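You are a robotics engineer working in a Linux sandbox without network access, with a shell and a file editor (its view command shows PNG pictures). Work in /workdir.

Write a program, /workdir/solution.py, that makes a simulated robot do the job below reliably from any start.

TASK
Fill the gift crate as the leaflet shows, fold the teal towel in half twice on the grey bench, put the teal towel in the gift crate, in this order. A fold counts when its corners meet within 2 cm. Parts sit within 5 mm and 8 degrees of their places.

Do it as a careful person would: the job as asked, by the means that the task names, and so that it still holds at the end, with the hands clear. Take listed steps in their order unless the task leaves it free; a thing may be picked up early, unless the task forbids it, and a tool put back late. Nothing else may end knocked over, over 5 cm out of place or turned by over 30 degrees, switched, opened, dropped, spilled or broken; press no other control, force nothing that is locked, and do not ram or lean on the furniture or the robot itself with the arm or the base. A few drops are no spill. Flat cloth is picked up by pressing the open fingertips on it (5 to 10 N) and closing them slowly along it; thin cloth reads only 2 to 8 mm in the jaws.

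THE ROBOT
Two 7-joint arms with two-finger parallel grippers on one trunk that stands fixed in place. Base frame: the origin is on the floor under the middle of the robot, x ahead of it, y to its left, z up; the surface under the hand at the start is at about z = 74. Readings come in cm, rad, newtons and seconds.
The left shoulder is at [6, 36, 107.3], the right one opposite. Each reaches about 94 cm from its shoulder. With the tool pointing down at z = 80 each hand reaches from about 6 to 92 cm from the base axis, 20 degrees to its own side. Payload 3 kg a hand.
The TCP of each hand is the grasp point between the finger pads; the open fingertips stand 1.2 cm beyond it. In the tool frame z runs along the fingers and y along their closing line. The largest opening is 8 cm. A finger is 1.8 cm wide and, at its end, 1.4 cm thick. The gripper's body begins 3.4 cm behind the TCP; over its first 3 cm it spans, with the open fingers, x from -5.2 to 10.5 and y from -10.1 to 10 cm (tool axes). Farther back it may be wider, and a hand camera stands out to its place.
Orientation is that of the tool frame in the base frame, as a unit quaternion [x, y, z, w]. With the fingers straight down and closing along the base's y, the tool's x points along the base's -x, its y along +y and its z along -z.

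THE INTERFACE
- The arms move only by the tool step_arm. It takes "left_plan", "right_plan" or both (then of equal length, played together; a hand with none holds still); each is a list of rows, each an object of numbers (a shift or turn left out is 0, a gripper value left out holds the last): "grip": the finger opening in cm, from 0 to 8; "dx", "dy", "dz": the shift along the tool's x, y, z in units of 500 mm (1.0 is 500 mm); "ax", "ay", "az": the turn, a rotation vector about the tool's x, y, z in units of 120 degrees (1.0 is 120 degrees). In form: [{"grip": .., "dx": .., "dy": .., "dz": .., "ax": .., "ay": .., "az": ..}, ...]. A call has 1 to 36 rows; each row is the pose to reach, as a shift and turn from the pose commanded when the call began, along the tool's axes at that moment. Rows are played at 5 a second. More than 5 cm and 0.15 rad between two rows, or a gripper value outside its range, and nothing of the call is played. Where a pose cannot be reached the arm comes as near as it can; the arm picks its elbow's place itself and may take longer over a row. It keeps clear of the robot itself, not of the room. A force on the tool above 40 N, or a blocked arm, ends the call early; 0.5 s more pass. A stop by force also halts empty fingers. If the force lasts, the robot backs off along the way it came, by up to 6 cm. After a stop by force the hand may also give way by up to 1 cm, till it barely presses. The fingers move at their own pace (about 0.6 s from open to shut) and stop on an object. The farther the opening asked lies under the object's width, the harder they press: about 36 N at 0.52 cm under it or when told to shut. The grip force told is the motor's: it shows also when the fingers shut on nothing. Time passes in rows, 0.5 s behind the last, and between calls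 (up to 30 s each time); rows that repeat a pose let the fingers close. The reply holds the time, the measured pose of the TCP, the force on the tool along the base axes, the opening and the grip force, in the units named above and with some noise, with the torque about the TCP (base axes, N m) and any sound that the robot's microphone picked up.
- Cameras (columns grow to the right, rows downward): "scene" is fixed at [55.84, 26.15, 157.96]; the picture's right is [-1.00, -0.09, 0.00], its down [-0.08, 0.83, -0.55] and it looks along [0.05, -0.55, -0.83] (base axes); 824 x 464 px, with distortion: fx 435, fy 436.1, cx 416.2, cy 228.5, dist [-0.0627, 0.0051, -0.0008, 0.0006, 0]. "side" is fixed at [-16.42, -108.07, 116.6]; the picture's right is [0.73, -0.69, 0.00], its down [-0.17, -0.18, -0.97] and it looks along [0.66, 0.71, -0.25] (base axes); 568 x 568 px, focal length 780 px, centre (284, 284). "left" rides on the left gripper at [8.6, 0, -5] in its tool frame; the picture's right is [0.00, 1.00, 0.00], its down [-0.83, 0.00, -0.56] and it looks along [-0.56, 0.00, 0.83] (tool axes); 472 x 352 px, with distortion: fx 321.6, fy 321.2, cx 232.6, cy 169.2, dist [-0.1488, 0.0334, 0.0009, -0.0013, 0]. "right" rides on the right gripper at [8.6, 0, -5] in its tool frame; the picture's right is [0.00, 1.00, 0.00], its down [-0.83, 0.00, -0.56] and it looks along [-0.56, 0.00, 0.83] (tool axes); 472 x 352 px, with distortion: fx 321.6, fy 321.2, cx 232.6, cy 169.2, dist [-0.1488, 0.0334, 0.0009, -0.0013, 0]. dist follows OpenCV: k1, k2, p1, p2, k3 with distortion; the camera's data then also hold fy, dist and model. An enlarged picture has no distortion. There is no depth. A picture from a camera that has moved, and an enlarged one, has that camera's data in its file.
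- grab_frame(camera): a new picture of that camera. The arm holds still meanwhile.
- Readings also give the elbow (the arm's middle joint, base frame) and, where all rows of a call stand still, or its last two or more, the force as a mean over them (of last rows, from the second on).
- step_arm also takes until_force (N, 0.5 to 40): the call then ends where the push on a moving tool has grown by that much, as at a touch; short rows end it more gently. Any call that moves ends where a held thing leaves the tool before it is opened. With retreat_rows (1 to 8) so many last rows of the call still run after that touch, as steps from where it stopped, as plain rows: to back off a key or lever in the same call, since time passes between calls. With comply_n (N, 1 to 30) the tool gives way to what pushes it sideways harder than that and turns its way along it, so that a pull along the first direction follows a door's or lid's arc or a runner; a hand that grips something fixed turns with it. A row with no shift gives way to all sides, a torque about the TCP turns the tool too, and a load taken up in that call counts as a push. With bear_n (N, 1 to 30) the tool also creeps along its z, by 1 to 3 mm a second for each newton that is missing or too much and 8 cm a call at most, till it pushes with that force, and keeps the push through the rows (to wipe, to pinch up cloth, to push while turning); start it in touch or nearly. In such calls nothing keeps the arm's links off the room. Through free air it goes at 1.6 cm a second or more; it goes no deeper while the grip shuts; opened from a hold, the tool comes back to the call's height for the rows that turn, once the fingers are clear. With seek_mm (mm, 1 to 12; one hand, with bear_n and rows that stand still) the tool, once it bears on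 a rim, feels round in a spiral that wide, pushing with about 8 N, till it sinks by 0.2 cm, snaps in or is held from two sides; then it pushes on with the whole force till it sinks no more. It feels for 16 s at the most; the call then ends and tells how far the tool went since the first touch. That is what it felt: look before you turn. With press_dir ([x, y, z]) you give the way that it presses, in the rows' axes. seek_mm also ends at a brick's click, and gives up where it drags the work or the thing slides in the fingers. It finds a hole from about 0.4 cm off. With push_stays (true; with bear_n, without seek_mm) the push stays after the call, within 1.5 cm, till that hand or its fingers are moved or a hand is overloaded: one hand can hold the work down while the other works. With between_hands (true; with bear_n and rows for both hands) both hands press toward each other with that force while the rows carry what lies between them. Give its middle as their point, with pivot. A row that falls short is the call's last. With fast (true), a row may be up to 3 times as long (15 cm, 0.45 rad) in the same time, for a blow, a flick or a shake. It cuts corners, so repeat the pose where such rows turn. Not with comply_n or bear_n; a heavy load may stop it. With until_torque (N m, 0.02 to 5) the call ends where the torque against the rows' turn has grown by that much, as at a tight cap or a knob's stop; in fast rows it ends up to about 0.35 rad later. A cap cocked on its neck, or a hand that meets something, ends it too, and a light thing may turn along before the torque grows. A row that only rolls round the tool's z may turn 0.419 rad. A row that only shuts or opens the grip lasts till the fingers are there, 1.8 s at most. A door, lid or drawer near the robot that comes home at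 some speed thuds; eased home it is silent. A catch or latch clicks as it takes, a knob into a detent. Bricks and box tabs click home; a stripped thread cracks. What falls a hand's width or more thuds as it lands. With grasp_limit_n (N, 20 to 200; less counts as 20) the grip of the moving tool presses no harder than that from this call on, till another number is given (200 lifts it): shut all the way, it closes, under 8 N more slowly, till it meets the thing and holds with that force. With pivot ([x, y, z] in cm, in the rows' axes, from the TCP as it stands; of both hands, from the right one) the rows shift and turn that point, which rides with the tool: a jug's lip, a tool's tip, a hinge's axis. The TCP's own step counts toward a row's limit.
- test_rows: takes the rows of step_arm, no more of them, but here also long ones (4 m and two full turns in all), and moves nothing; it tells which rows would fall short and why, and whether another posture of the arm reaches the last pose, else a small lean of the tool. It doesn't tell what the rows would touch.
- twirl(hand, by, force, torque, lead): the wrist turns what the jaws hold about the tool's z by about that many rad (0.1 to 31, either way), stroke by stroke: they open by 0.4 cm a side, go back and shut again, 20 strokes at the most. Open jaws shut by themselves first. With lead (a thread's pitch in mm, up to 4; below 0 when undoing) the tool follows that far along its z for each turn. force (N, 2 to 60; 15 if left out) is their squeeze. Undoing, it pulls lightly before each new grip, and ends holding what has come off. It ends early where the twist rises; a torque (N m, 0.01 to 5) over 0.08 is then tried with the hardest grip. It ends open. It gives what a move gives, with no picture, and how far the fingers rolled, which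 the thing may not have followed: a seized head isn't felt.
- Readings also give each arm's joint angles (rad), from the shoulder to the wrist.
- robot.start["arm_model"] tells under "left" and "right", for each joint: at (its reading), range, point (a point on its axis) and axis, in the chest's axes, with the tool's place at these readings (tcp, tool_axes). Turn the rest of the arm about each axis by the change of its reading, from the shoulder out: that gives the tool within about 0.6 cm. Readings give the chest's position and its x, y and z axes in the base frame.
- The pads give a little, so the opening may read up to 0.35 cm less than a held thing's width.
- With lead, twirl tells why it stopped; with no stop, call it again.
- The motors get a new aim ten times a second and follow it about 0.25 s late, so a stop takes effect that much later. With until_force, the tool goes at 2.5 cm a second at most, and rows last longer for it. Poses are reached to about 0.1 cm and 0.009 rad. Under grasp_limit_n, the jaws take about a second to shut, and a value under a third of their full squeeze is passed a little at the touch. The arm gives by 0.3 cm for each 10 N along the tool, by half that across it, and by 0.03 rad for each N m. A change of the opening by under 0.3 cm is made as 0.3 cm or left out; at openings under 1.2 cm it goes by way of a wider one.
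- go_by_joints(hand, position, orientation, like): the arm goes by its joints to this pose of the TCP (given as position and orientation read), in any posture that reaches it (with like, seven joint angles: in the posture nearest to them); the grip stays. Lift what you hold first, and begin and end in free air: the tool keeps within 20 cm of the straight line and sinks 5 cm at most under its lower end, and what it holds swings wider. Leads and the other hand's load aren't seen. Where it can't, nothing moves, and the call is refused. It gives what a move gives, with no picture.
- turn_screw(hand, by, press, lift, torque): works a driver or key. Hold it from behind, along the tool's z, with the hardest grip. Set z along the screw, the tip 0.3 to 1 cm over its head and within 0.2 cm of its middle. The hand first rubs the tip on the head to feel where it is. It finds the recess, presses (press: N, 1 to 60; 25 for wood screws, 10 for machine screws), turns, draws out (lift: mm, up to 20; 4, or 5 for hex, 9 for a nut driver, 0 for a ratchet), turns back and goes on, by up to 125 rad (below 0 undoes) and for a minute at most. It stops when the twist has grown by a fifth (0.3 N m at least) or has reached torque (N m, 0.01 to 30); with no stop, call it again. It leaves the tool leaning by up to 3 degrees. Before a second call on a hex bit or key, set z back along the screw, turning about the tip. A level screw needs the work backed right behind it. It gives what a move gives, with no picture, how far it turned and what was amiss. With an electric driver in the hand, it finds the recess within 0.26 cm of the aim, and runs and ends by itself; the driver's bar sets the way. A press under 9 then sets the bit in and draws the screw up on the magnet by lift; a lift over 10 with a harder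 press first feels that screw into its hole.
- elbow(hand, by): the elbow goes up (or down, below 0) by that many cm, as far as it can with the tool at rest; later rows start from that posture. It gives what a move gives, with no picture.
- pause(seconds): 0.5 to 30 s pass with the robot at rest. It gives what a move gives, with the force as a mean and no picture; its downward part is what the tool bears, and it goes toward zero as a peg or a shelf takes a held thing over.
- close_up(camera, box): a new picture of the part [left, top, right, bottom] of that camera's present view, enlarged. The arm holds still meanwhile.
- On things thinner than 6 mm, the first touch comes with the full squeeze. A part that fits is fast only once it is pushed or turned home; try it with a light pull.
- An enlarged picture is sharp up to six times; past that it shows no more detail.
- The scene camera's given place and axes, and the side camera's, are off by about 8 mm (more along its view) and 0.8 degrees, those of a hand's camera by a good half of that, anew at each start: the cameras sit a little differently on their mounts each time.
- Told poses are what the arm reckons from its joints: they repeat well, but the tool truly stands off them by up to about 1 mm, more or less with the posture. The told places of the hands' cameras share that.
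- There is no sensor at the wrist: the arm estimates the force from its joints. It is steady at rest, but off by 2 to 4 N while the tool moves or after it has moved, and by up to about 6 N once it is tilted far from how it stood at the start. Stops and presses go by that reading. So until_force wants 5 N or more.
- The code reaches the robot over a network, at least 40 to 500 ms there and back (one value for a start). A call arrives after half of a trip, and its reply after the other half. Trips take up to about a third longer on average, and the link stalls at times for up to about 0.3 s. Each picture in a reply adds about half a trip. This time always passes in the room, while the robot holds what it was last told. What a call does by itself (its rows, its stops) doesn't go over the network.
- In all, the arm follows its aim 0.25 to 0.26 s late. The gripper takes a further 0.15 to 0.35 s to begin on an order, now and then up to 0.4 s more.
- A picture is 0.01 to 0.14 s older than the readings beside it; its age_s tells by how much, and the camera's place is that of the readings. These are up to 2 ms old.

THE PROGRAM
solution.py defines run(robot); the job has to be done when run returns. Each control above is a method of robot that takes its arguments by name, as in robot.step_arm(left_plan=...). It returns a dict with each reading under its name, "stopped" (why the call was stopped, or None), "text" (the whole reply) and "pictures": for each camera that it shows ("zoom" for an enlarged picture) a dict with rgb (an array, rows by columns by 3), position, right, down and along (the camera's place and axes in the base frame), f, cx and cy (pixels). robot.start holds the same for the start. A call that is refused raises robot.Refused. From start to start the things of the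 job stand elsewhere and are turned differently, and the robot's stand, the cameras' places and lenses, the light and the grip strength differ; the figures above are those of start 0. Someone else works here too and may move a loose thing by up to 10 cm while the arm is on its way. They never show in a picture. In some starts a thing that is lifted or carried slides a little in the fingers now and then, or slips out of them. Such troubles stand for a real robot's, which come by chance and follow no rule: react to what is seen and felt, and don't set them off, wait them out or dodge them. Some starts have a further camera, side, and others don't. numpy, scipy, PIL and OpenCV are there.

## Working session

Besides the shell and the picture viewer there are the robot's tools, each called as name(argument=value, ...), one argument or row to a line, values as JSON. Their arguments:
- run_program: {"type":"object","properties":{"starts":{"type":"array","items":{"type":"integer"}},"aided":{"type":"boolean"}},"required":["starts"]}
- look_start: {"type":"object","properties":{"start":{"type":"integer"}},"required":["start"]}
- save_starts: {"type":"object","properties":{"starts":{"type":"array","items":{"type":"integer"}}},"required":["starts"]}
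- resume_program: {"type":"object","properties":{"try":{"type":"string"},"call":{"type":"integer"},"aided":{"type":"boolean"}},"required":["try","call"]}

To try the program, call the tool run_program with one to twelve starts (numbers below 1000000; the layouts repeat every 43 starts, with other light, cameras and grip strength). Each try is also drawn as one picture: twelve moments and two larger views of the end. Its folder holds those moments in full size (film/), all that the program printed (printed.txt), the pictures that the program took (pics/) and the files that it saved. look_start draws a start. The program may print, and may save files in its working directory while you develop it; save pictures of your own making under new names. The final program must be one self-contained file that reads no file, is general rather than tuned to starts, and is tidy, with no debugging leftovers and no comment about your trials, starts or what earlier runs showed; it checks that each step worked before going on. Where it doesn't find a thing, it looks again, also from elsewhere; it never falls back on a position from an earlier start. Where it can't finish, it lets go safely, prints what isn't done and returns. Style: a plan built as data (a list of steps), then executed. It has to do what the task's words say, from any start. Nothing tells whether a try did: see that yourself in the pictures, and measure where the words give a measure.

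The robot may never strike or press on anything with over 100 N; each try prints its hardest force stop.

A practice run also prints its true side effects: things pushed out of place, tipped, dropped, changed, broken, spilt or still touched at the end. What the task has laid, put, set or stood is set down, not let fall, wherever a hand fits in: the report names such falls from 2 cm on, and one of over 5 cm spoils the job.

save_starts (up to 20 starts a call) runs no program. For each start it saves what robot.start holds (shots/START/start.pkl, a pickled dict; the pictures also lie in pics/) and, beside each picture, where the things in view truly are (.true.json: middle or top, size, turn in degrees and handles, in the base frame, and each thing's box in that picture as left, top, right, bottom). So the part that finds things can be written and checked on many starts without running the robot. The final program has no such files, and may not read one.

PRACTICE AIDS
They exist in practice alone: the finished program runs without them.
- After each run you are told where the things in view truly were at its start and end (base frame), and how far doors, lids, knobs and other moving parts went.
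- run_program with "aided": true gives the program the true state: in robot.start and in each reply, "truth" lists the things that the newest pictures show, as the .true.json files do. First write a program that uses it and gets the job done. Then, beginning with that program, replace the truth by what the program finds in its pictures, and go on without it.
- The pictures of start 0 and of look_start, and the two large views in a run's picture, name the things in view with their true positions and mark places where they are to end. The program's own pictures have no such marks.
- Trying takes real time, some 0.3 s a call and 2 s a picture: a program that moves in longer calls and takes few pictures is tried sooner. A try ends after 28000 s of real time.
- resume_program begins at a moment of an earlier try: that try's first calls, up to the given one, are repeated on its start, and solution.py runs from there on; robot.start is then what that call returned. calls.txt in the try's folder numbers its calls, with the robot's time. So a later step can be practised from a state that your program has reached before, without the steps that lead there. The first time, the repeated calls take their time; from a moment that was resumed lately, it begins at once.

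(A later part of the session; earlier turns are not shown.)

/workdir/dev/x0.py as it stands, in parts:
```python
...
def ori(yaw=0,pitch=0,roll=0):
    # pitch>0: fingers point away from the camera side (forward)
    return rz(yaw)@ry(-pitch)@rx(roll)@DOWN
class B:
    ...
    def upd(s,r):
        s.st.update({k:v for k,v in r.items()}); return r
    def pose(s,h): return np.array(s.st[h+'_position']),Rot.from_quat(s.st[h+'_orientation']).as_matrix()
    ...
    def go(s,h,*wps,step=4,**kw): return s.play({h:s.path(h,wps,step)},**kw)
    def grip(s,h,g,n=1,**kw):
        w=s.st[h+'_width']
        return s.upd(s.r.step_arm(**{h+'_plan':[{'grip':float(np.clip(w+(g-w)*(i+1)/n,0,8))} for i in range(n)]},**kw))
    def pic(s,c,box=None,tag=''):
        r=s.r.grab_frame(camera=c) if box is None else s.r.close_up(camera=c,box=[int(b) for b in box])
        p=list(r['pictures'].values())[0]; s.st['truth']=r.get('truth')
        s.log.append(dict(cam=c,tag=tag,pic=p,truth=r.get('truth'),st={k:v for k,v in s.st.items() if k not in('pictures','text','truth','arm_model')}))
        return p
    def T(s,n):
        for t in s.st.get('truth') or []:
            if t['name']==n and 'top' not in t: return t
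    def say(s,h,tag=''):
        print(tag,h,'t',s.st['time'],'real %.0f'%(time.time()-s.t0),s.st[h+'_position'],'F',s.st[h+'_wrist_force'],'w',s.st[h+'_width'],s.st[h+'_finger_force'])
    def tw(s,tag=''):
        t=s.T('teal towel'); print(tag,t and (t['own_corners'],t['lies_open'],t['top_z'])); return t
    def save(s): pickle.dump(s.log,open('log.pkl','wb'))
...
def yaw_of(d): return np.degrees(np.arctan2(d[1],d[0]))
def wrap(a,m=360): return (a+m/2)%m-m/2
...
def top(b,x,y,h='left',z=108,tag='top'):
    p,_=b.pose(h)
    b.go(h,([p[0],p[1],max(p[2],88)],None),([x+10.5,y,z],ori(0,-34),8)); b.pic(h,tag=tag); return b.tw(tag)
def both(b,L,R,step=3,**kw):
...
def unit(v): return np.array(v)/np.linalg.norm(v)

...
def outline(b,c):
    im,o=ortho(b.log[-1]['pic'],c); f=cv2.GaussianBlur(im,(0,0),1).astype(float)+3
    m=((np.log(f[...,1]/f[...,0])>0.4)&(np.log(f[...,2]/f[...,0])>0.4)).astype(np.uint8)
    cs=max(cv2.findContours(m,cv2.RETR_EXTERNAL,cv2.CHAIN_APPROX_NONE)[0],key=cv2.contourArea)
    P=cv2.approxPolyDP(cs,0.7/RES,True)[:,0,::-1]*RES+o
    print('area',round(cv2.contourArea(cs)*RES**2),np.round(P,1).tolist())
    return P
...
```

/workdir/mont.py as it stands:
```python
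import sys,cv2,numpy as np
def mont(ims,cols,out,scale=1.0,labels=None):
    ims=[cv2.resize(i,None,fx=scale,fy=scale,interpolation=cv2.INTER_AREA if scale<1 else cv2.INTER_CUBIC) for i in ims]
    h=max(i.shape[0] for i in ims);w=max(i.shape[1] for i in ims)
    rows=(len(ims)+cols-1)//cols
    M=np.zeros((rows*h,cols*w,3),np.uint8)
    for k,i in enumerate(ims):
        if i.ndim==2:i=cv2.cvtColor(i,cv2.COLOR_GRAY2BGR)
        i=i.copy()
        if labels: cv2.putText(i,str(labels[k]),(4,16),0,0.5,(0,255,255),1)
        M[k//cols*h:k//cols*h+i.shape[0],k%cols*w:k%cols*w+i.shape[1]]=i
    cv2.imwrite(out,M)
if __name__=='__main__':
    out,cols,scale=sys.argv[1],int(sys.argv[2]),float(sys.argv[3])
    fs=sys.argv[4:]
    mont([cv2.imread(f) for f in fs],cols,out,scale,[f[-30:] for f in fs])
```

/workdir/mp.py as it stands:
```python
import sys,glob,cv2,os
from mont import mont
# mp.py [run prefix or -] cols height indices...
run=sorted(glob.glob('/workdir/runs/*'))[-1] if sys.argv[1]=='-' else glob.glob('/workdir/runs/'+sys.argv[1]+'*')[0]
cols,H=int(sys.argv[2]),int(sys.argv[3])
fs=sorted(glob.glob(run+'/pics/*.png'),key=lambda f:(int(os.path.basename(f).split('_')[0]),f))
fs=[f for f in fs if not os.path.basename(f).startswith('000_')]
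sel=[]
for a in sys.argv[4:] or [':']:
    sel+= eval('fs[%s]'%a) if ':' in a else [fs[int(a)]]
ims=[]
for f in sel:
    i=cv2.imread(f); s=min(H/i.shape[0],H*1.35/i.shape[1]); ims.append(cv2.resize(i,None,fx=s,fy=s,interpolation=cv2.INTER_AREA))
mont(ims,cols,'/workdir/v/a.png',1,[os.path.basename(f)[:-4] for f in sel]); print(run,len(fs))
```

View /workdir/v/a.png

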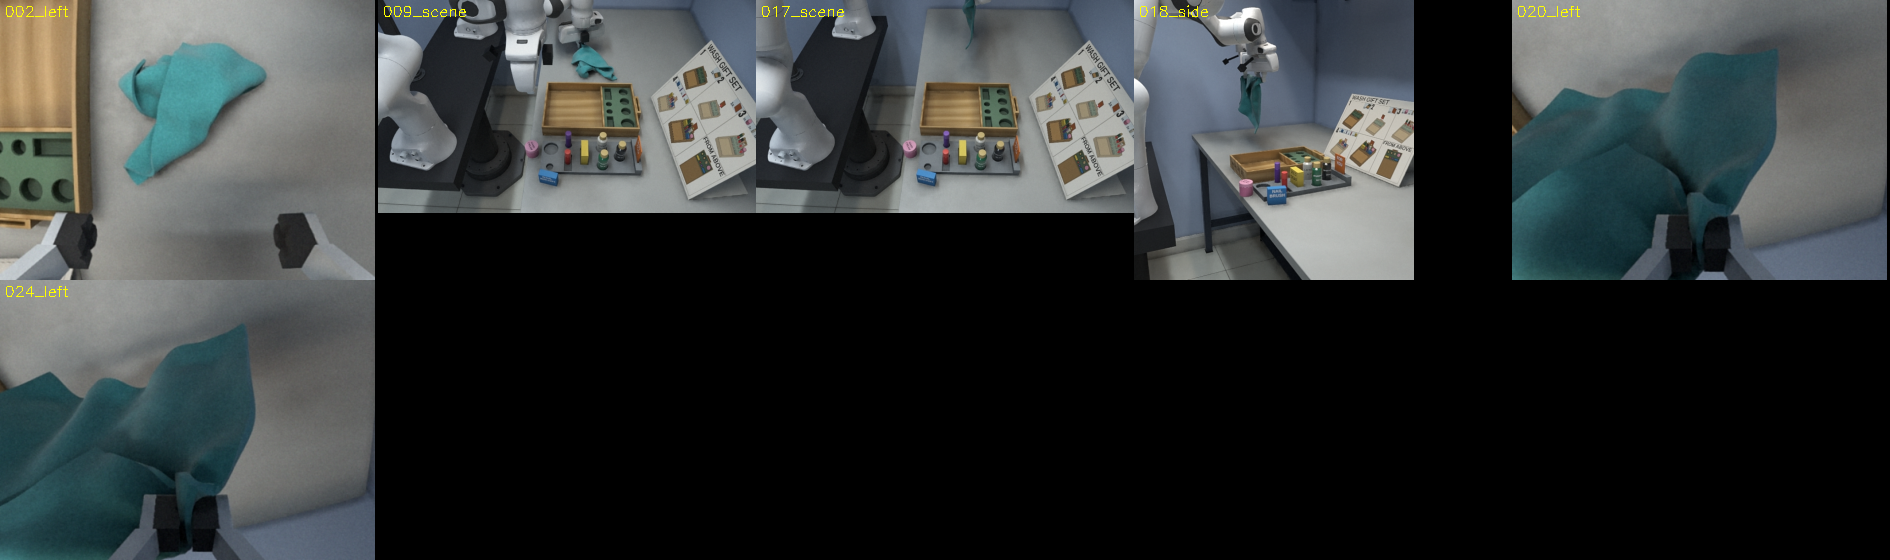

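```bash
cd /workdir; python3 - <<'E'
s=open('dev/x0.py').read()
s=s.replace("([x+10.5,y,z],ori(0,-34),8)","([x+2,y,z],ori(0,-20),8)")
s+='''
def stretch(b,mid,ax,w,z,OL=None,OR=None):
    mid=np.array(mid,float); ax=np.array(ax,float)
    def at(w): both(b,[([*(mid+ax*w/2),z],OL)]*3,[([*(mid-ax*w/2),z],OR)]*3); return (np.array(b.st['right_wrist_force'][:2])-b.st['left_wrist_force'][:2])@ax/2
    f0=at(w); L=[]
    while w<42:
        w+=1.2; f=at(w)-f0; L.append((round(w,1),round(f,1)))
        if f>3.5: break
    print('stretch',round(f0,1),L); w-=f/2.0-0.3; at(w); return w
def lay(b,mid,ax,w,d,L,travel):
    mid=np.array(mid,float); ax=np.array(ax,float); d=np.array(d,float)
    pr=[(0,75+L+3),(1,75+L-1),(travel*.6,75+L*.38),(travel*.87,79),(travel,76.3)]
    both(b,[([*(mid+ax*w/2+d*s),z],None) for s,z in pr],[([*(mid-ax*w/2+d*s),z],None) for s,z in pr],step=2)
    b.tw('laid')
    b.upd(b.r.step_arm(left_plan=[{'grip':3}]*3,right_plan=[{'grip':3}]*3))
    pl,_=b.pose('left');pr,_=b.pose('right')
    both(b,[(pl+[0,0,14],None)],[(pr+[0,0,14],None)]); b.go('right',([45,-25,100],ori(0)))
'''
open('dev/x0.py','w').write(s)
E
cat > dev/e7.py <<'E'
def run(robot):
    b=B(robot); x0=39; yc=13.6
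    both(b,[([x0+28,yc+12,104],None)],[([x0+28,yc-12,104],None)])
    lay(b,[x0+28,yc],[0,1],24,[-1,0],24,24)
    top(b,x0+16,yc); outline(b,[x0+16,yc]); b.pic('scene')
    b.save()
E
cat dev/x0.py dev/e7.py > solution.py
```

```text
(no output)
```

resume_program(
  try="010_start11",
  call=21,
  aided=true,
)

```text
start 11: the program ran to its end; ended at 49 s after 8 calls; force stops 0; side effects: none; picture: runs/011_start11/film.png
truly, at the start (base frame, cm): gift crate middle [60.1, -19.5, 76.5], turned -90.0 degrees; small shampoo bottle middle [62.9, -42.7, 78.8], turned -90.0 degrees; small body wash bottle middle [68.6, -39.5, 78.8], turned -90.0 degrees; small lotion bottle middle [62.9, -36.3, 78.8], turned -90.0 degrees; hand cream jar middle [40.1, -37.6, 76.2], turned -62.0 degrees; guest soap carton middle [57.2, -39.5, 77.5], turned -90.0 degrees; lip balm middle [52.0, -41.2, 77.7], turned 98.0 degrees; scent roller middle [52.0, -35.3, 78.4], turned -90.0 degrees; nail brush carton middle [46.3, -47.9, 76.6], turned -13.0 degrees; gift card middle [73.9, -39.5, 78.9], turned -90.0 degrees; teal towel middle [59.9, 5.2, 76.1], its own corners [[54.9, -0.2, 75.9], [56.9, 8.3, 74.2], [52.3, 4.7, 74.3], [72.3, -1.6, 74.4]], 24% lying open; grey bench top [78.5, -33.5, 74.0], turned -90.0 degrees; gift crate top [53.6, -19.5, 74.6], turned -90.0 degrees; toiletries holder middle [59.1, -39.5, 75.7], turned -90.0 degrees
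truly, at the end (base frame, cm): gift crate middle [60.1, -19.5, 76.5], turned -90.0 degrees; small shampoo bottle middle [62.9, -42.7, 78.8], turned -90.0 degrees; small body wash bottle middle [68.6, -39.5, 78.8], turned -90.0 degrees; small lotion bottle middle [62.9, -36.3, 78.8], turned -90.0 degrees; hand cream jar middle [40.1, -37.6, 76.2], turned -62.0 degrees; guest soap carton middle [57.2, -39.5, 77.5], turned -90.0 degrees; lip balm middle [52.0, -41.2, 77.7], turned 98.0 degrees; scent roller middle [52.0, -35.3, 78.4], turned -90.0 degrees; nail brush carton middle [46.3, -47.9, 76.6], turned -13.0 degrees; gift card middle [73.9, -39.5, 78.9], turned -90.0 degrees; teal towel middle [47.4, 15.7, 74.3], its own corners [[63.4, 4.8, 74.3], [55.9, 33.6, 74.3], [49.7, 20.4, 74.3], [36.4, -0.4, 70.6]], 77% lying open; grey bench top [78.5, -33.5, 74.0], turned -90.0 degrees; gift crate top [53.6, -19.5, 74.6], turned -90.0 degrees; toiletries holder middle [59.1, -39.5, 75.7], turned -90.0 degrees
laid ([[63.5, 4.8, 74.3], [55.5, 33.4, 74.3], [49.7, 20.3, 74.3], [44.9, 3.1, 75.1]], 0.64, 77.7)
top ([[63.4, 4.8, 74.3], [55.9, 33.6, 74.3], [49.7, 20.4, 74.3], [36.4, -0.4, 70.6]], 0.77, 76.3)
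area 592 [[39.7, 0.2], [63.6, 4.9], [60.0, 21.7], [56.2, 32.8], [41.5, 28.9], [39.7, 20.5]]
```

```bash
cd /workdir; python3 mp.py - 5 350 -2:
```

```text
/workdir/runs/011_start11 3
```

View /workdir/v/a.png

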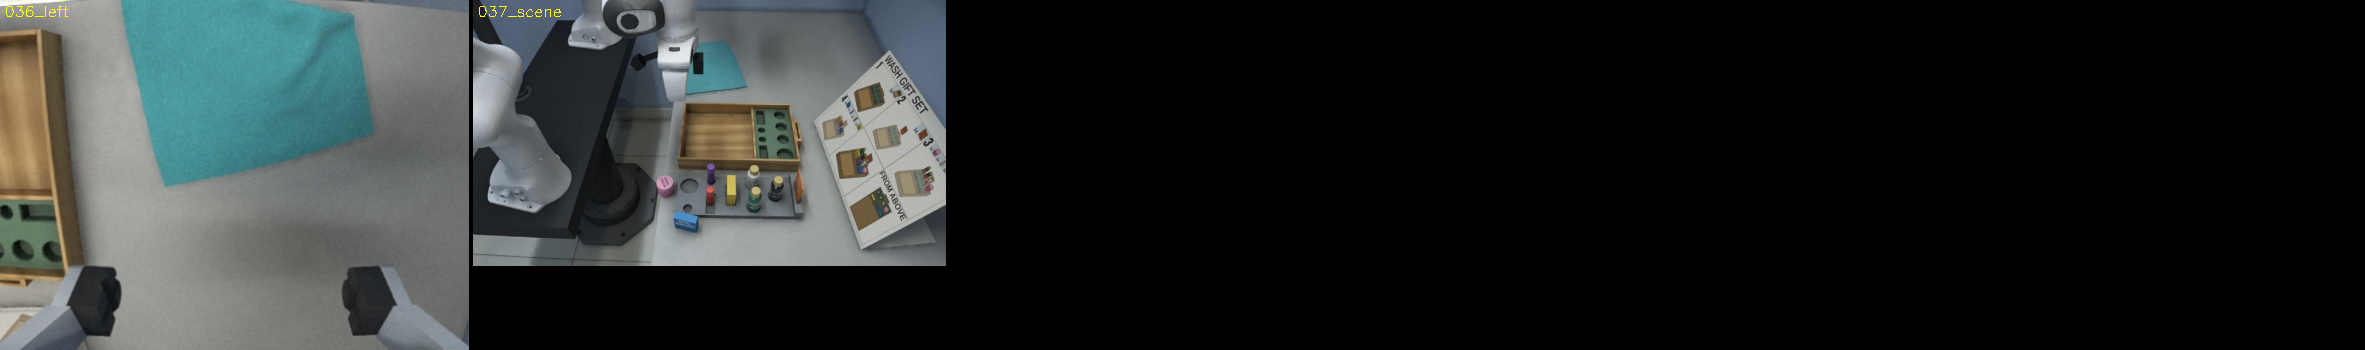

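```bash
cd /workdir
cat >> dev/x0.py <<'E'
def pinch2(b,gl,gr,OL,OR,op=4,F=6,n=6):
    both(b,[([*gl,86],OL,op),([*gl,77],OL),([*gl,75.9],OL)],[([*gr,86],OR,op),([*gr,77],OR),([*gr,75.9],OR)])
    rows=[{'grip':op}]*3+[{'grip':op-op*i/n} for i in range(1,n+1)]+[{'grip':0}]*2
    r=b.upd(b.r.step_arm(left_plan=rows,right_plan=rows,bear_n=F)); b.say('left');b.say('right')
E
cat > dev/e8.py <<'E'
def run(robot):
    b=B(robot); x0=39; yc=15; b.pic('left'); t=b.tw(); C=np.array(t['own_corners'])[:,:2]
    ax=unit(C[1]-C[0]); n=np.array([-ax[1],ax[0]])
    gl=C[1]+(n-ax)*1.6; gr=C[0]+(n+ax)*1.6
    b.go('left',([*gl,95],ori(yaw_of(-n)+45)))
    pinch2(b,gl,gr,ori(yaw_of(-n)+45),ori(yaw_of(-n)-45)); b.pic('left'); b.pic('right')
    m=np.array([x0+6,yc]); ax=np.array([0,1.]); w=26
    both(b,[([*gl,80],None),([*(m+ax*13+[8,0]),98],None),([*(m+ax*13),109],ori(45))],[([*gr,80],None),([*(m-ax*13+[8,0]),98],None),([*(m-ax*13),109],ori(-45))])
    w=stretch(b,m,ax,24,109); b.pic('left'); b.pic('right'); b.tw()
    lay(b,m,ax,w,[1,0],28,28)
    top(b,x0+18,yc,z=110); outline(b,[x0+18,yc])
    b.save()
E
cat dev/x0.py dev/e8.py > solution.py; tail -1 runs/011*/calls.txt
```

```text
29 48.7 s grab_frame
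```

resume_program(
  try="011_start11",
  call=29,
  aided=true,
)

```text
start 11: the program ran to its end; ended at 96 s after 32 calls; force stops 0; side effects: none; picture: runs/012_start11/film.png
truly, at the start (base frame, cm): gift crate middle [60.1, -19.5, 76.5], turned -90.0 degrees; small shampoo bottle middle [62.9, -42.7, 78.8], turned -90.0 degrees; small body wash bottle middle [68.6, -39.5, 78.8], turned -90.0 degrees; small lotion bottle middle [62.9, -36.3, 78.8], turned -90.0 degrees; hand cream jar middle [40.1, -37.6, 76.2], turned -62.0 degrees; guest soap carton middle [57.2, -39.5, 77.5], turned -90.0 degrees; lip balm middle [52.0, -41.2, 77.7], turned 98.0 degrees; scent roller middle [52.0, -35.3, 78.4], turned -90.0 degrees; nail brush carton middle [46.3, -47.9, 76.6], turned -13.0 degrees; gift card middle [73.9, -39.5, 78.9], turned -90.0 degrees; teal towel middle [59.9, 5.2, 76.1], its own corners [[54.9, -0.2, 75.9], [56.9, 8.3, 74.2], [52.3, 4.7, 74.3], [72.3, -1.6, 74.4]], 24% lying open; grey bench top [78.5, -33.5, 74.0], turned -90.0 degrees; gift crate top [53.6, -19.5, 74.6], turned -90.0 degrees; toiletries holder middle [59.1, -39.5, 75.7], turned -90.0 degrees
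truly, at the end (base frame, cm): gift crate middle [59.7, -20.5, 76.5], turned -91.0 degrees; small shampoo bottle middle [62.9, -42.7, 78.8], turned -90.0 degrees; small body wash bottle middle [68.6, -39.5, 78.8], turned -90.0 degrees; small lotion bottle middle [62.9, -36.3, 78.8], turned -90.0 degrees; hand cream jar middle [40.1, -37.6, 76.2], turned -62.0 degrees; guest soap carton middle [57.2, -39.5, 77.5], turned -90.0 degrees; lip balm middle [52.0, -41.2, 77.7], turned 98.0 degrees; scent roller middle [52.0, -35.3, 78.4], turned -90.0 degrees; nail brush carton middle [46.3, -47.9, 76.6], turned -13.0 degrees; gift card middle [73.9, -39.5, 78.9], turned -90.0 degrees; teal towel middle [47.5, 15.7, 74.4], its own corners [[63.9, 5.2, 74.3], [56.7, 33.6, 74.3], [49.7, 20.4, 74.3], [36.9, -0.9, 71.5]], 76% lying open; grey bench top [78.5, -33.5, 74.0], turned -90.0 degrees; gift crate top [53.2, -20.4, 74.6], turned -91.0 degrees; toiletries holder middle [59.1, -39.5, 75.7], turned -90.0 degrees
 ([[63.4, 4.8, 74.3], [55.9, 33.6, 74.3], [49.7, 20.4, 74.3], [36.4, -0.4, 70.6]], 0.77, 76.3)
 left t 59.4 real 10 [54.81, 31.68, 75.58] F [2.5, -5.0, 6.0] w 0.0 25.2
 right t 59.4 real 10 [61.55, 6.14, 75.68] F [-1.7, 0.1, 5.9] w 0.0 24.5
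STOP stopped in row 3 (right hand): the held thing left the tool; the commanded pose is now the measured one
stretch -0.8 [(25.2, np.float64(0.8)), (26.4, np.float64(1.6)), (27.6, np.float64(2.1)), (28.8, np.float64(1.0)), (30.0, np.float64(1.0)), (31.2, np.float64(0.9)), (32.4, np.float64(0.4)), (33.6, np.float64(0.4)), (34.8, np.float64(1.4)), (36.0, np.float64(2.0)), (37.2, np.float64(1.0)), (38.4, np.float64(-0.1)), (39.6, np.float64(1.3)), (40.8, np.float64(2.3)), (42.0, np.float64(2.3))]
 ([[63.9, 5.2, 74.3], [56.7, 33.6, 74.3], [49.7, 20.4, 74.3], [36.9, -0.9, 71.5]], 0.76, 76.2)
laid ([[63.9, 5.2, 74.3], [56.7, 33.6, 74.3], [49.7, 20.4, 74.3], [36.9, -0.9, 71.5]], 0.76, 76.2)
top ([[63.9, 5.2, 74.3], [56.7, 33.6, 74.3], [49.7, 20.4, 74.3], [36.9, -0.9, 71.5]], 0.76, 76.2)
area 556 [[41.1, 0.1], [64.0, 5.4], [57.2, 32.7], [42.0, 29.2], [41.1, 26.2]]
```

```bash
cd /workdir; python3 mp.py - 5 280 -5:
```

```text
/workdir/runs/012_start11 7
```

View /workdir/v/a.png

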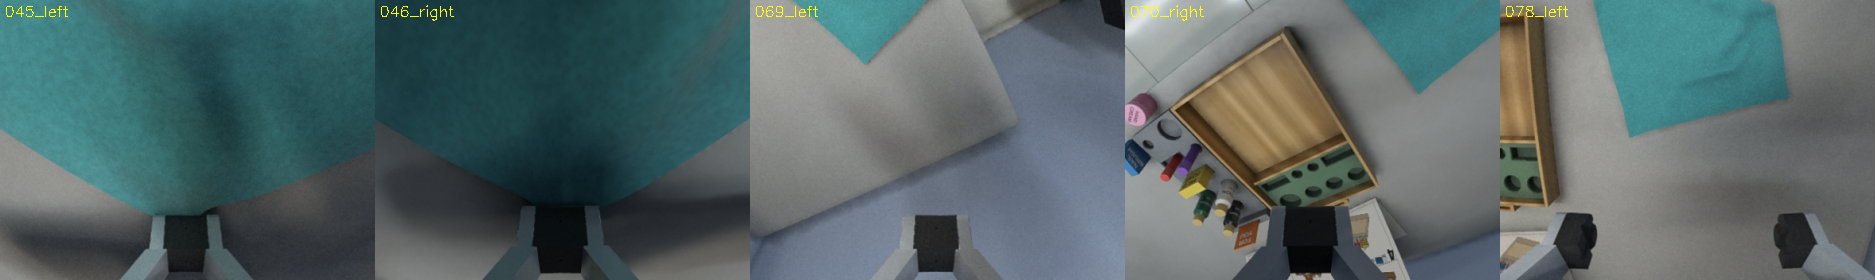

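```bash
cd /workdir; cat > dev/e9.py <<'E'
def run(robot):
    b=B(robot); b.pic('left'); t=b.tw()
    trials=[('bis',3.5,6,8,8),('bis',2.2,6,8,8),('edge',2.0,4,8,8),('edge',2.0,6,8,8),('along',2.2,5,8,8),('bis',3.5,5,10,16),('edge',2.5,6,10,16),('along',3.0,6,8,8),('edge',1.5,5,8,8),('bis',4.5,8,8,8)]
    for k,(mode,ins,op,F,n) in enumerate(trials):
        C=np.array(t['own_corners'])[:,:2]; i=k%2
        ax=unit(C[1-i]-C[i]); nn=np.array([-ax[1],ax[0]]); nn*=np.sign(nn@(np.array(t['centre'][:2])-C[i]))
        bis=unit(ax+nn)
        if mode=='bis': g=C[i]+bis*ins; yaw=yaw_of(bis)
        if mode=='along': g=C[i]+bis*ins; yaw=yaw_of(bis)+90
        if mode=='edge': g=C[i]+ax*2.0+nn*ins; yaw=yaw_of(ax)
        o=ori(wrap(yaw,180))
        b.go('left',([*g,82],o,op),([*g,77],o),([*g,75.9],o)); t0=b.st['time']
        b.upd(robot.step_arm(left_plan=[{'grip':op}]*3+[{'grip':op-op*j/n} for j in range(1,n+1)]+[{'grip':0}]*2,bear_n=F))
        s=dict(b.st); b.go('left',([*g,79],o),step=1.5); b.pic('left',[136,180,336,352]); u=b.T('teal towel')['own_corners'][i]; w=b.st['left_width']
        b.go('left',([*g,76.2],o),step=1.5); b.grip('left',5,3); b.go('left',([*g,88],o)); b.pic('left'); t=b.T('teal towel')
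        print(mode,ins,op,F,n,'dt %.1f z'%(s['time']-t0),s['left_position'][2],'w',s['left_width'],s['left_finger_force'],w,'up',np.round(np.array(u)-[*g,79],1),'moved',np.round(np.array(t['own_corners'][i])-[*C[i],74.3],1))
E
cat dev/x0.py dev/e9.py > solution.py
```

```text
(no output)
```

resume_program(
  try="011_start11",
  call=29,
  aided=true,
)

```text
start 11: the program ran to its end; ended at 213 s after 81 calls; force stops 0; side effects: none; picture: runs/013_start11/film.png
truly, at the start (base frame, cm): gift crate middle [60.1, -19.5, 76.5], turned -90.0 degrees; small shampoo bottle middle [62.9, -42.7, 78.8], turned -90.0 degrees; small body wash bottle middle [68.6, -39.5, 78.8], turned -90.0 degrees; small lotion bottle middle [62.9, -36.3, 78.8], turned -90.0 degrees; hand cream jar middle [40.1, -37.6, 76.2], turned -62.0 degrees; guest soap carton middle [57.2, -39.5, 77.5], turned -90.0 degrees; lip balm middle [52.0, -41.2, 77.7], turned 98.0 degrees; scent roller middle [52.0, -35.3, 78.4], turned -90.0 degrees; nail brush carton middle [46.3, -47.9, 76.6], turned -13.0 degrees; gift card middle [73.9, -39.5, 78.9], turned -90.0 degrees; teal towel middle [59.9, 5.2, 76.1], its own corners [[54.9, -0.2, 75.9], [56.9, 8.3, 74.2], [52.3, 4.7, 74.3], [72.3, -1.6, 74.4]], 24% lying open; grey bench top [78.5, -33.5, 74.0], turned -90.0 degrees; gift crate top [53.6, -19.5, 74.6], turned -90.0 degrees; toiletries holder middle [59.1, -39.5, 75.7], turned -90.0 degrees
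truly, at the end (base frame, cm): gift crate middle [60.1, -19.5, 76.5], turned -90.0 degrees; small shampoo bottle middle [62.9, -42.7, 78.8], turned -90.0 degrees; small body wash bottle middle [68.6, -39.5, 78.8], turned -90.0 degrees; small lotion bottle middle [62.9, -36.3, 78.8], turned -90.0 degrees; hand cream jar middle [40.1, -37.6, 76.2], turned -62.0 degrees; guest soap carton middle [57.2, -39.5, 77.5], turned -90.0 degrees; lip balm middle [52.0, -41.2, 77.7], turned 98.0 degrees; scent roller middle [52.0, -35.3, 78.4], turned -90.0 degrees; nail brush carton middle [46.3, -47.9, 76.6], turned -13.0 degrees; gift card middle [73.9, -39.5, 78.9], turned -90.0 degrees; teal towel middle [54.0, 18.4, 74.5], its own corners [[71.8, 11.5, 74.3], [61.5, 37.4, 74.3], [53.4, 22.2, 74.3], [44.5, -0.2, 74.3]], 82% lying open; grey bench top [78.5, -33.5, 74.0], turned -90.0 degrees; gift crate top [53.6, -19.5, 74.6], turned -90.0 degrees; toiletries holder middle [59.1, -39.5, 75.7], turned -90.0 degrees
 ([[63.4, 4.8, 74.3], [55.9, 33.6, 74.3], [49.7, 20.4, 74.3], [36.4, -0.4, 70.6]], 0.77, 76.3)
bis 3.5 6 8 8 dt 8.8 z 75.53 w 0.77 3.8 0.49 up [ 3.4 -1.  -0.5] moved [ 0.1 -0.9  1.3]
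bis 2.2 6 8 8 dt 5.2 z 75.51 w 0.41 32.1 0.41 up [0.7 1.2 0.7] moved [-0.2  1.3  0.9]
edge 2.0 4 8 8 dt 4.4 z 75.52 w 0.42 32.1 0.41 up [ 0.6 -1.8 -1.8] moved [0.8 0.2 0. ]
edge 2.0 6 8 8 dt 3.6 z 75.56 w 0.62 23.0 0.57 up [-0.4  1.7 -1.5] moved [2.  0.4 0.1]
along 2.2 5 8 8 dt 6.8 z 75.54 w 0.36 31.6 0.36 up [ 0.  -0.  -1.3] moved [ 1.2 -0.9  0. ]
bis 3.5 5 10 16 dt 5.4 z 75.54 w 0.43 32.4 0.42 up [ 2.   2.6 -1. ] moved [0.1 0.9 0.3]
edge 2.5 6 10 16 dt 5.4 z 75.51 w 0.48 32.6 0.45 up [ 0.3 -1.7 -0.9] moved [2.3 0.5 0. ]
along 3.0 6 8 8 dt 9.3 z 75.53 w 0.85 7.7 0.83 up [-0.   0.1 -1.7] moved [0.2 1.5 0. ]
edge 1.5 5 8 8 dt 14.0 z 75.55 w 0.69 10.0 0.6 up [ 0.6 -1.8 -1.7] moved [1.7 0.6 0. ]
bis 4.5 8 8 8 dt 9.6 z 75.58 w 0.49 32.3 0.48 up [1.4 4.1 0.1] moved [-0.3  1.5  0. ]
```

```bash
cd /workdir; python3 mp.py - 5 220 -20::2
```

```text
/workdir/runs/013_start11 22
```

View /workdir/v/a.png

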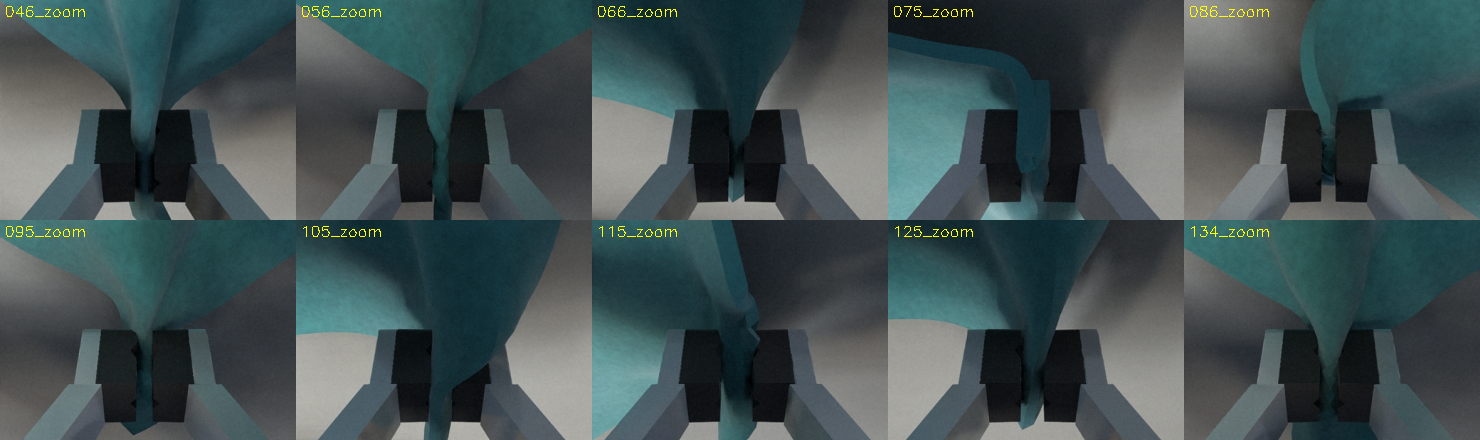

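```bash
cd /workdir
sed -i 's/def pinch2(b,gl,gr,OL,OR,op=4,F=6,n=6)/def pinch2(b,gl,gr,OL,OR,op=5,F=9,n=8)/; s/while w<42:/while w<30:/; s/L.append((round(w,1),round(f,1)))/L.append((round(w,1),round(float(f),1)))/' dev/x0.py
cat > dev/e10.py <<'E'
def run(robot):
    b=B(robot); x0=39; yc=13; b.pic('left'); t=b.tw(); C=np.array(t['own_corners'])[:,:2]
    ax=unit(C[1]-C[0]); n=np.array([-ax[1],ax[0]])
    gl=C[1]+(n-ax)*2; gr=C[0]+(n+ax)*2
    o=ori(yaw_of(-ax))
    b.go('left',([*gl,95],o)); b.go('right',([*gr,95],o))
    pinch2(b,gl,gr,o,o)
    m=np.array([x0+32,yc]); ax=np.array([0,1.]); o=ori(-90)
    both(b,[([*gl,80],None),([*(m+ax*12),109],o)],[([*gr,80],None),([*(m-ax*12),109],o)])
    w=stretch(b,m,ax,24,109); b.pic('left'); b.pic('right'); b.tw()
    lay(b,m,ax,w,[-1,0],27,26)
    top(b,x0+18,yc,z=110); outline(b,[x0+18,yc])
    b.save()
E
cat dev/x0.py dev/e10.py > solution.py; tail -1 runs/013*/calls.txt
```

```text
110 212.7 s grab_frame
```

resume_program(
  try="013_start11",
  call=110,
  aided=true,
)

```text
start 11: the program ran to its end; ended at 260 s after 18 calls; force stops 0; side effects: none; picture: runs/014_start11/film.png
truly, at the start (base frame, cm): gift crate middle [60.1, -19.5, 76.5], turned -90.0 degrees; small shampoo bottle middle [62.9, -42.7, 78.8], turned -90.0 degrees; small body wash bottle middle [68.6, -39.5, 78.8], turned -90.0 degrees; small lotion bottle middle [62.9, -36.3, 78.8], turned -90.0 degrees; hand cream jar middle [40.1, -37.6, 76.2], turned -62.0 degrees; guest soap carton middle [57.2, -39.5, 77.5], turned -90.0 degrees; lip balm middle [52.0, -41.2, 77.7], turned 98.0 degrees; scent roller middle [52.0, -35.3, 78.4], turned -90.0 degrees; nail brush carton middle [46.3, -47.9, 76.6], turned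 -13.0 degrees; gift card middle [73.9, -39.5, 78.9], turned -90.0 degrees; teal towel middle [59.9, 5.2, 76.1], its own corners [[54.9, -0.2, 75.9], [56.9, 8.3, 74.2], [52.3, 4.7, 74.3], [72.3, -1.6, 74.4]], 24% lying open; grey bench top [78.5, -33.5, 74.0], turned -90.0 degrees; gift crate top [53.6, -19.5, 74.6], turned -90.0 degrees; toiletries holder middle [59.1, -39.5, 75.7], turned -90.0 degrees
truly, at the end (base frame, cm): gift crate middle [60.1, -19.5, 76.5], turned -90.0 degrees; small shampoo bottle middle [62.9, -42.7, 78.8], turned -90.0 degrees; small body wash bottle middle [68.6, -39.5, 78.8], turned -90.0 degrees; small lotion bottle middle [62.9, -36.3, 78.8], turned -90.0 degrees; hand cream jar middle [40.1, -37.6, 76.2], turned -62.0 degrees; guest soap carton middle [57.2, -39.5, 77.5], turned -90.0 degrees; lip balm middle [52.0, -41.2, 77.7], turned 98.0 degrees; scent roller middle [52.0, -35.3, 78.4], turned -90.0 degrees; nail brush carton middle [46.3, -47.9, 76.6], turned -13.0 degrees; gift card middle [73.9, -39.5, 78.9], turned -90.0 degrees; teal towel middle [55.1, 13.8, 74.3], its own corners [[40.9, -1.3, 74.6], [40.0, 27.3, 75.4], [69.1, 29.5, 74.3], [70.1, -0.3, 74.6]], 100% lying open; grey bench top [78.5, -33.5, 74.0], turned -90.0 degrees; gift crate top [53.6, -19.5, 74.6], turned -90.0 degrees; toiletries holder middle [59.1, -39.5, 75.7], turned -90.0 degrees
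 ([[71.8, 11.5, 74.3], [61.5, 37.4, 74.3], [53.4, 22.2, 74.3], [44.5, -0.2, 74.3]], 0.82, 76.5)
 left t 236.9 real 28 [60.46, 34.72, 75.56] F [0.3, -0.2, 10.0] w 0.64 8.2
 right t 236.9 real 28 [69.2, 12.75, 75.58] F [-2.5, -1.4, 8.9] w 0.64 8.5
stretch 0.6 [(25.2, 0.3), (26.4, 5.2)]
 ([[71.2, -1.2, 107.7], [71.2, 27.0, 107.4], [73.7, 28.7, 83.2], [70.2, -0.2, 81.0]], 0.11, 109.8)
laid ([[45.1, -1.0, 75.2], [45.2, 26.7, 74.8], [69.0, 29.5, 74.3], [70.1, -0.3, 74.6]], 0.88, 77.1)
top ([[40.9, -1.3, 74.6], [40.0, 27.3, 75.4], [69.1, 29.5, 74.3], [70.1, -0.3, 74.6]], 1.0, 75.4)
area 826 [[41.0, 26.9], [42.0, -1.2], [70.4, -0.1], [69.3, 28.8]]
```

```bash
cd /workdir; python3 mp.py - 5 280 -3:
```

```text
/workdir/runs/014_start11 5
```

View /workdir/v/a.png

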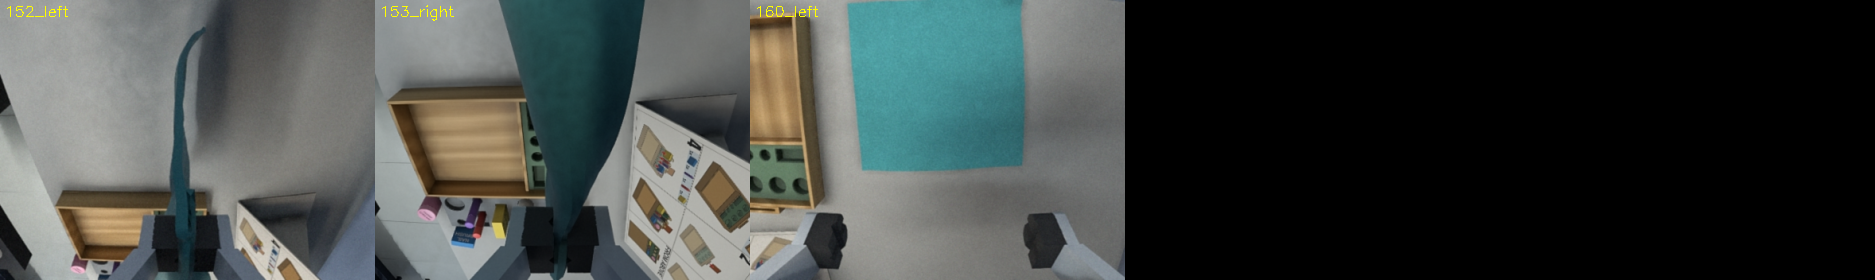

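```bash
cd /workdir
cat > dev/e11.py <<'E'
def run(robot):
    b=B(robot); x0=39; yc=13; b.pic('left'); t=b.tw(); C=np.array(t['own_corners'])[:,:2]
    ax=unit(C[2]-C[3]); n=unit(C[2]+C[3]-C[0]-C[1])
    gl=C[1]+(n*2-ax*2.2); gr=C[0]+(n*2+ax*2.2)
    o=ori(yaw_of(-ax))
    b.go('left',([*gl,90],o)); b.go('right',([*gr,90],o))
    pinch2(b,gl,gr,o,o); b.pic('left'); t=b.tw('pinched'); C=np.array(t['own_corners'])[:,:2]
    el=C[2]-n*4.5-ax*2.2; er=C[3]-n*4.5+ax*2.2
    pr=[(0,78),(.15,82),(.5,86.5),(.8,83)]
    both(b,[([*(gl+(el-gl)*s),z],None) for s,z in pr],[([*(gr+(er-gr)*s),z],None) for s,z in pr],step=2); b.pic('left'); b.pic('right'); t=b.tw('mid'); C=np.array(t['own_corners'])[:,:2]
    el=C[2]-n*4.5-ax*2.2; er=C[3]-n*4.5+ax*2.2
    both(b,[([*(el-n),79],None),([*el,76.8],None)],[([*(er-n),79],None),([*er,76.8],None)],step=1.5); b.pic('left'); b.tw('down'); b.say('left'); b.say('right')
    rows=[{'grip':g} for g in (1,2,3,4,5,5)]
    b.upd(robot.step_arm(left_plan=rows,right_plan=rows)); b.pic('left'); b.tw('open')
    both(b,[([*el,80],None),([*el,90],None)],[([*er,80],None),([*er,90],None)],step=2); b.go('right',([45,-25,100],ori(0)))
    t=top(b,x0+22,yc,z=106); outline(b,[x0+18,yc]); b.pic('scene')
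    C=np.array(t['own_corners'])[:,:2]; P=outline(b,[x0+18,yc])
    # second fold: left short edge onto the right one
    ax=unit(C[2]-C[3]); n=np.array([ax[1],-ax[0]]); depth=((C[2]-P)@n).max(); print('depth',depth)
    g=(C[1]+C[2])/2-n*depth/2-ax*2; o=ori(yaw_of(n))
    b.go('left',([*g,86],o,5),([*g,77],o),([*g,76.4],o))
    b.upd(robot.step_arm(left_plan=[{'grip':5}]*3+[{'grip':5-5*j/8} for j in range(1,9)]+[{'grip':0}]*2,bear_n=9)); b.say('left'); b.pic('left'); t=b.tw('pinched2'); C=np.array(t['own_corners'])[:,:2]
    e=(C[0]+C[3])/2-n*depth/2+ax*4.5
    b.go('left',*[([*(g+(e-g)*s),z],None) for s,z in pr],step=2); b.pic('left'); t=b.tw('mid2'); b.pic('scene'); b.say('left')
    b.go('left',([*(e+ax),80],None),([*e,77.6],None),step=1.5); b.pic('left'); b.tw('down')
    b.upd(robot.step_arm(left_plan=rows)); b.go('left',([*e,88],None),step=2)
    t=top(b,x0+22,yc-7,z=96); b.pic('scene')
    b.save()
E
cat dev/x0.py dev/e11.py > solution.py; tail -1 runs/014*/calls.txt
```

```text
128 259.9 s grab_frame
```

resume_program(
  try="014_start11",
  call=128,
  aided=true,
)

```text
start 11: the program ran to its end; ended at 346 s after 31 calls; force stops 0; side effects: none; picture: runs/015_start11/film.png
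truly, at the start (base frame, cm): gift crate middle [60.1, -19.5, 76.5], turned -90.0 degrees; small shampoo bottle middle [62.9, -42.7, 78.8], turned -90.0 degrees; small body wash bottle middle [68.6, -39.5, 78.8], turned -90.0 degrees; small lotion bottle middle [62.9, -36.3, 78.8], turned -90.0 degrees; hand cream jar middle [40.1, -37.6, 76.2], turned -62.0 degrees; guest soap carton middle [57.2, -39.5, 77.5], turned -90.0 degrees; lip balm middle [52.0, -41.2, 77.7], turned 98.0 degrees; scent roller middle [52.0, -35.3, 78.4], turned -90.0 degrees; nail brush carton middle [46.3, -47.9, 76.6], turned -13.0 degrees; gift card middle [73.9, -39.5, 78.9], turned -90.0 degrees; teal towel middle [59.9, 5.2, 76.1], its own corners [[54.9, -0.2, 75.9], [56.9, 8.3, 74.2], [52.3, 4.7, 74.3], [72.3, -1.6, 74.4]], 24% lying open; grey bench top [78.5, -33.5, 74.0], turned -90.0 degrees; gift crate top [53.6, -19.5, 74.6], turned -90.0 degrees; toiletries holder middle [59.1, -39.5, 75.7], turned -90.0 degrees
truly, at the end (base frame, cm): gift crate middle [60.1, -19.5, 76.5], turned -90.0 degrees; small shampoo bottle middle [62.9, -42.7, 78.8], turned -90.0 degrees; small body wash bottle middle [68.6, -39.5, 78.8], turned -90.0 degrees; small lotion bottle middle [62.9, -36.3, 78.8], turned -90.0 degrees; hand cream jar middle [40.1, -37.6, 76.2], turned -62.0 degrees; guest soap carton middle [57.2, -39.5, 77.5], turned -90.0 degrees; lip balm middle [52.0, -41.2, 77.7], turned 98.0 degrees; scent roller middle [52.0, -35.3, 78.4], turned -90.0 degrees; nail brush carton middle [46.3, -47.9, 76.6], turned -13.0 degrees; gift card middle [73.9, -39.5, 78.9], turned -90.0 degrees; teal towel middle [61.5, 11.0, 75.3], its own corners [[67.8, 2.0, 74.9], [67.1,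 1.9, 76.2], [70.1, 19.4, 74.3], [68.2, 1.8, 74.3]], 33% lying open; grey bench top [78.5, -33.5, 74.0], turned -90.0 degrees; gift crate top [53.6, -19.5, 74.6], turned -90.0 degrees; toiletries holder middle [59.1, -39.5, 75.7], turned -90.0 degrees
 ([[40.9, -1.3, 74.6], [40.0, 27.3, 75.4], [69.1, 29.5, 74.3], [70.1, -0.3, 74.6]], 1.0, 75.4)
 left t 282.8 real 31 [42.11, 25.24, 75.52] F [2.4, -1.8, 8.9] w 0.71 9.2
 right t 282.8 real 31 [43.01, 1.07, 75.58] F [-0.6, -0.9, 9.5] w 0.69 10.0
pinched ([[43.1, -0.8, 75.7], [41.7, 27.2, 76.0], [67.3, 29.4, 74.3], [68.5, -0.5, 74.6]], 0.92, 76.0)
mid ([[59.8, -0.3, 82.5], [58.3, 28.5, 82.9], [67.0, 29.1, 74.3], [67.9, -0.7, 74.6]], 0.5, 82.9)
down ([[63.6, -0.5, 77.0], [62.3, 28.6, 77.2], [67.0, 29.1, 74.3], [67.9, -0.7, 74.5]], 0.49, 77.2)
 left t 288.1 real 45 [62.68, 26.64, 76.85] F [0.7, -3.5, 1.1] w 0.69 8.0
 right t 288.1 real 45 [63.32, 1.27, 76.88] F [-1.9, 2.0, 1.4] w 0.63 8.1
open ([[65.5, -0.6, 75.7], [65.4, 28.4, 78.6], [67.0, 29.1, 74.3], [67.6, -0.8, 74.6]], 0.49, 78.6)
top ([[67.2, -0.5, 74.9], [67.5, 28.9, 74.7], [67.0, 29.1, 74.3], [67.6, -0.8, 74.3]], 0.5, 76.2)
area 416 [[53.7, 28.4], [54.3, -0.9], [67.8, -0.7], [67.9, 28.3]]
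area 436 [[53.8, 30.6], [54.2, 0.2], [56.0, -0.9], [67.6, -0.8], [67.9, 29.4], [67.0, 30.1], [58.4, 29.4]]
depth 13.426226801062802
 left t 320.6 real 87 [60.83, 26.75, 76.03] F [1.6, -3.2, 9.2] w 0.45 19.8
pinched2 ([[67.6, 1.7, 74.9], [65.8, 30.8, 74.8], [66.7, 31.3, 74.3], [68.0, 1.4, 74.3]], 0.5, 76.5)
mid2 ([[67.8, 2.1, 74.9], [66.6, 13.3, 81.6], [70.1, 21.4, 74.3], [68.2, 1.8, 74.3]], 0.36, 83.0)
 left t 323.8 real 95 [60.86, 10.22, 82.56] F [1.5, -0.1, 0.9] w 0.43 19.1
down ([[67.8, 2.0, 74.9], [66.9, 7.6, 78.7], [69.7, 19.6, 74.3], [68.2, 1.8, 74.3]], 0.32, 78.7)
top ([[67.8, 2.0, 74.9], [67.1, 1.9, 76.2], [70.1, 19.4, 74.3], [68.2, 1.8, 74.3]], 0.33, 78.6)
```

```bash
cd /workdir; python3 mp.py - 5 280 -12:-6 -5:
```

```text
/workdir/runs/015_start11 15
```

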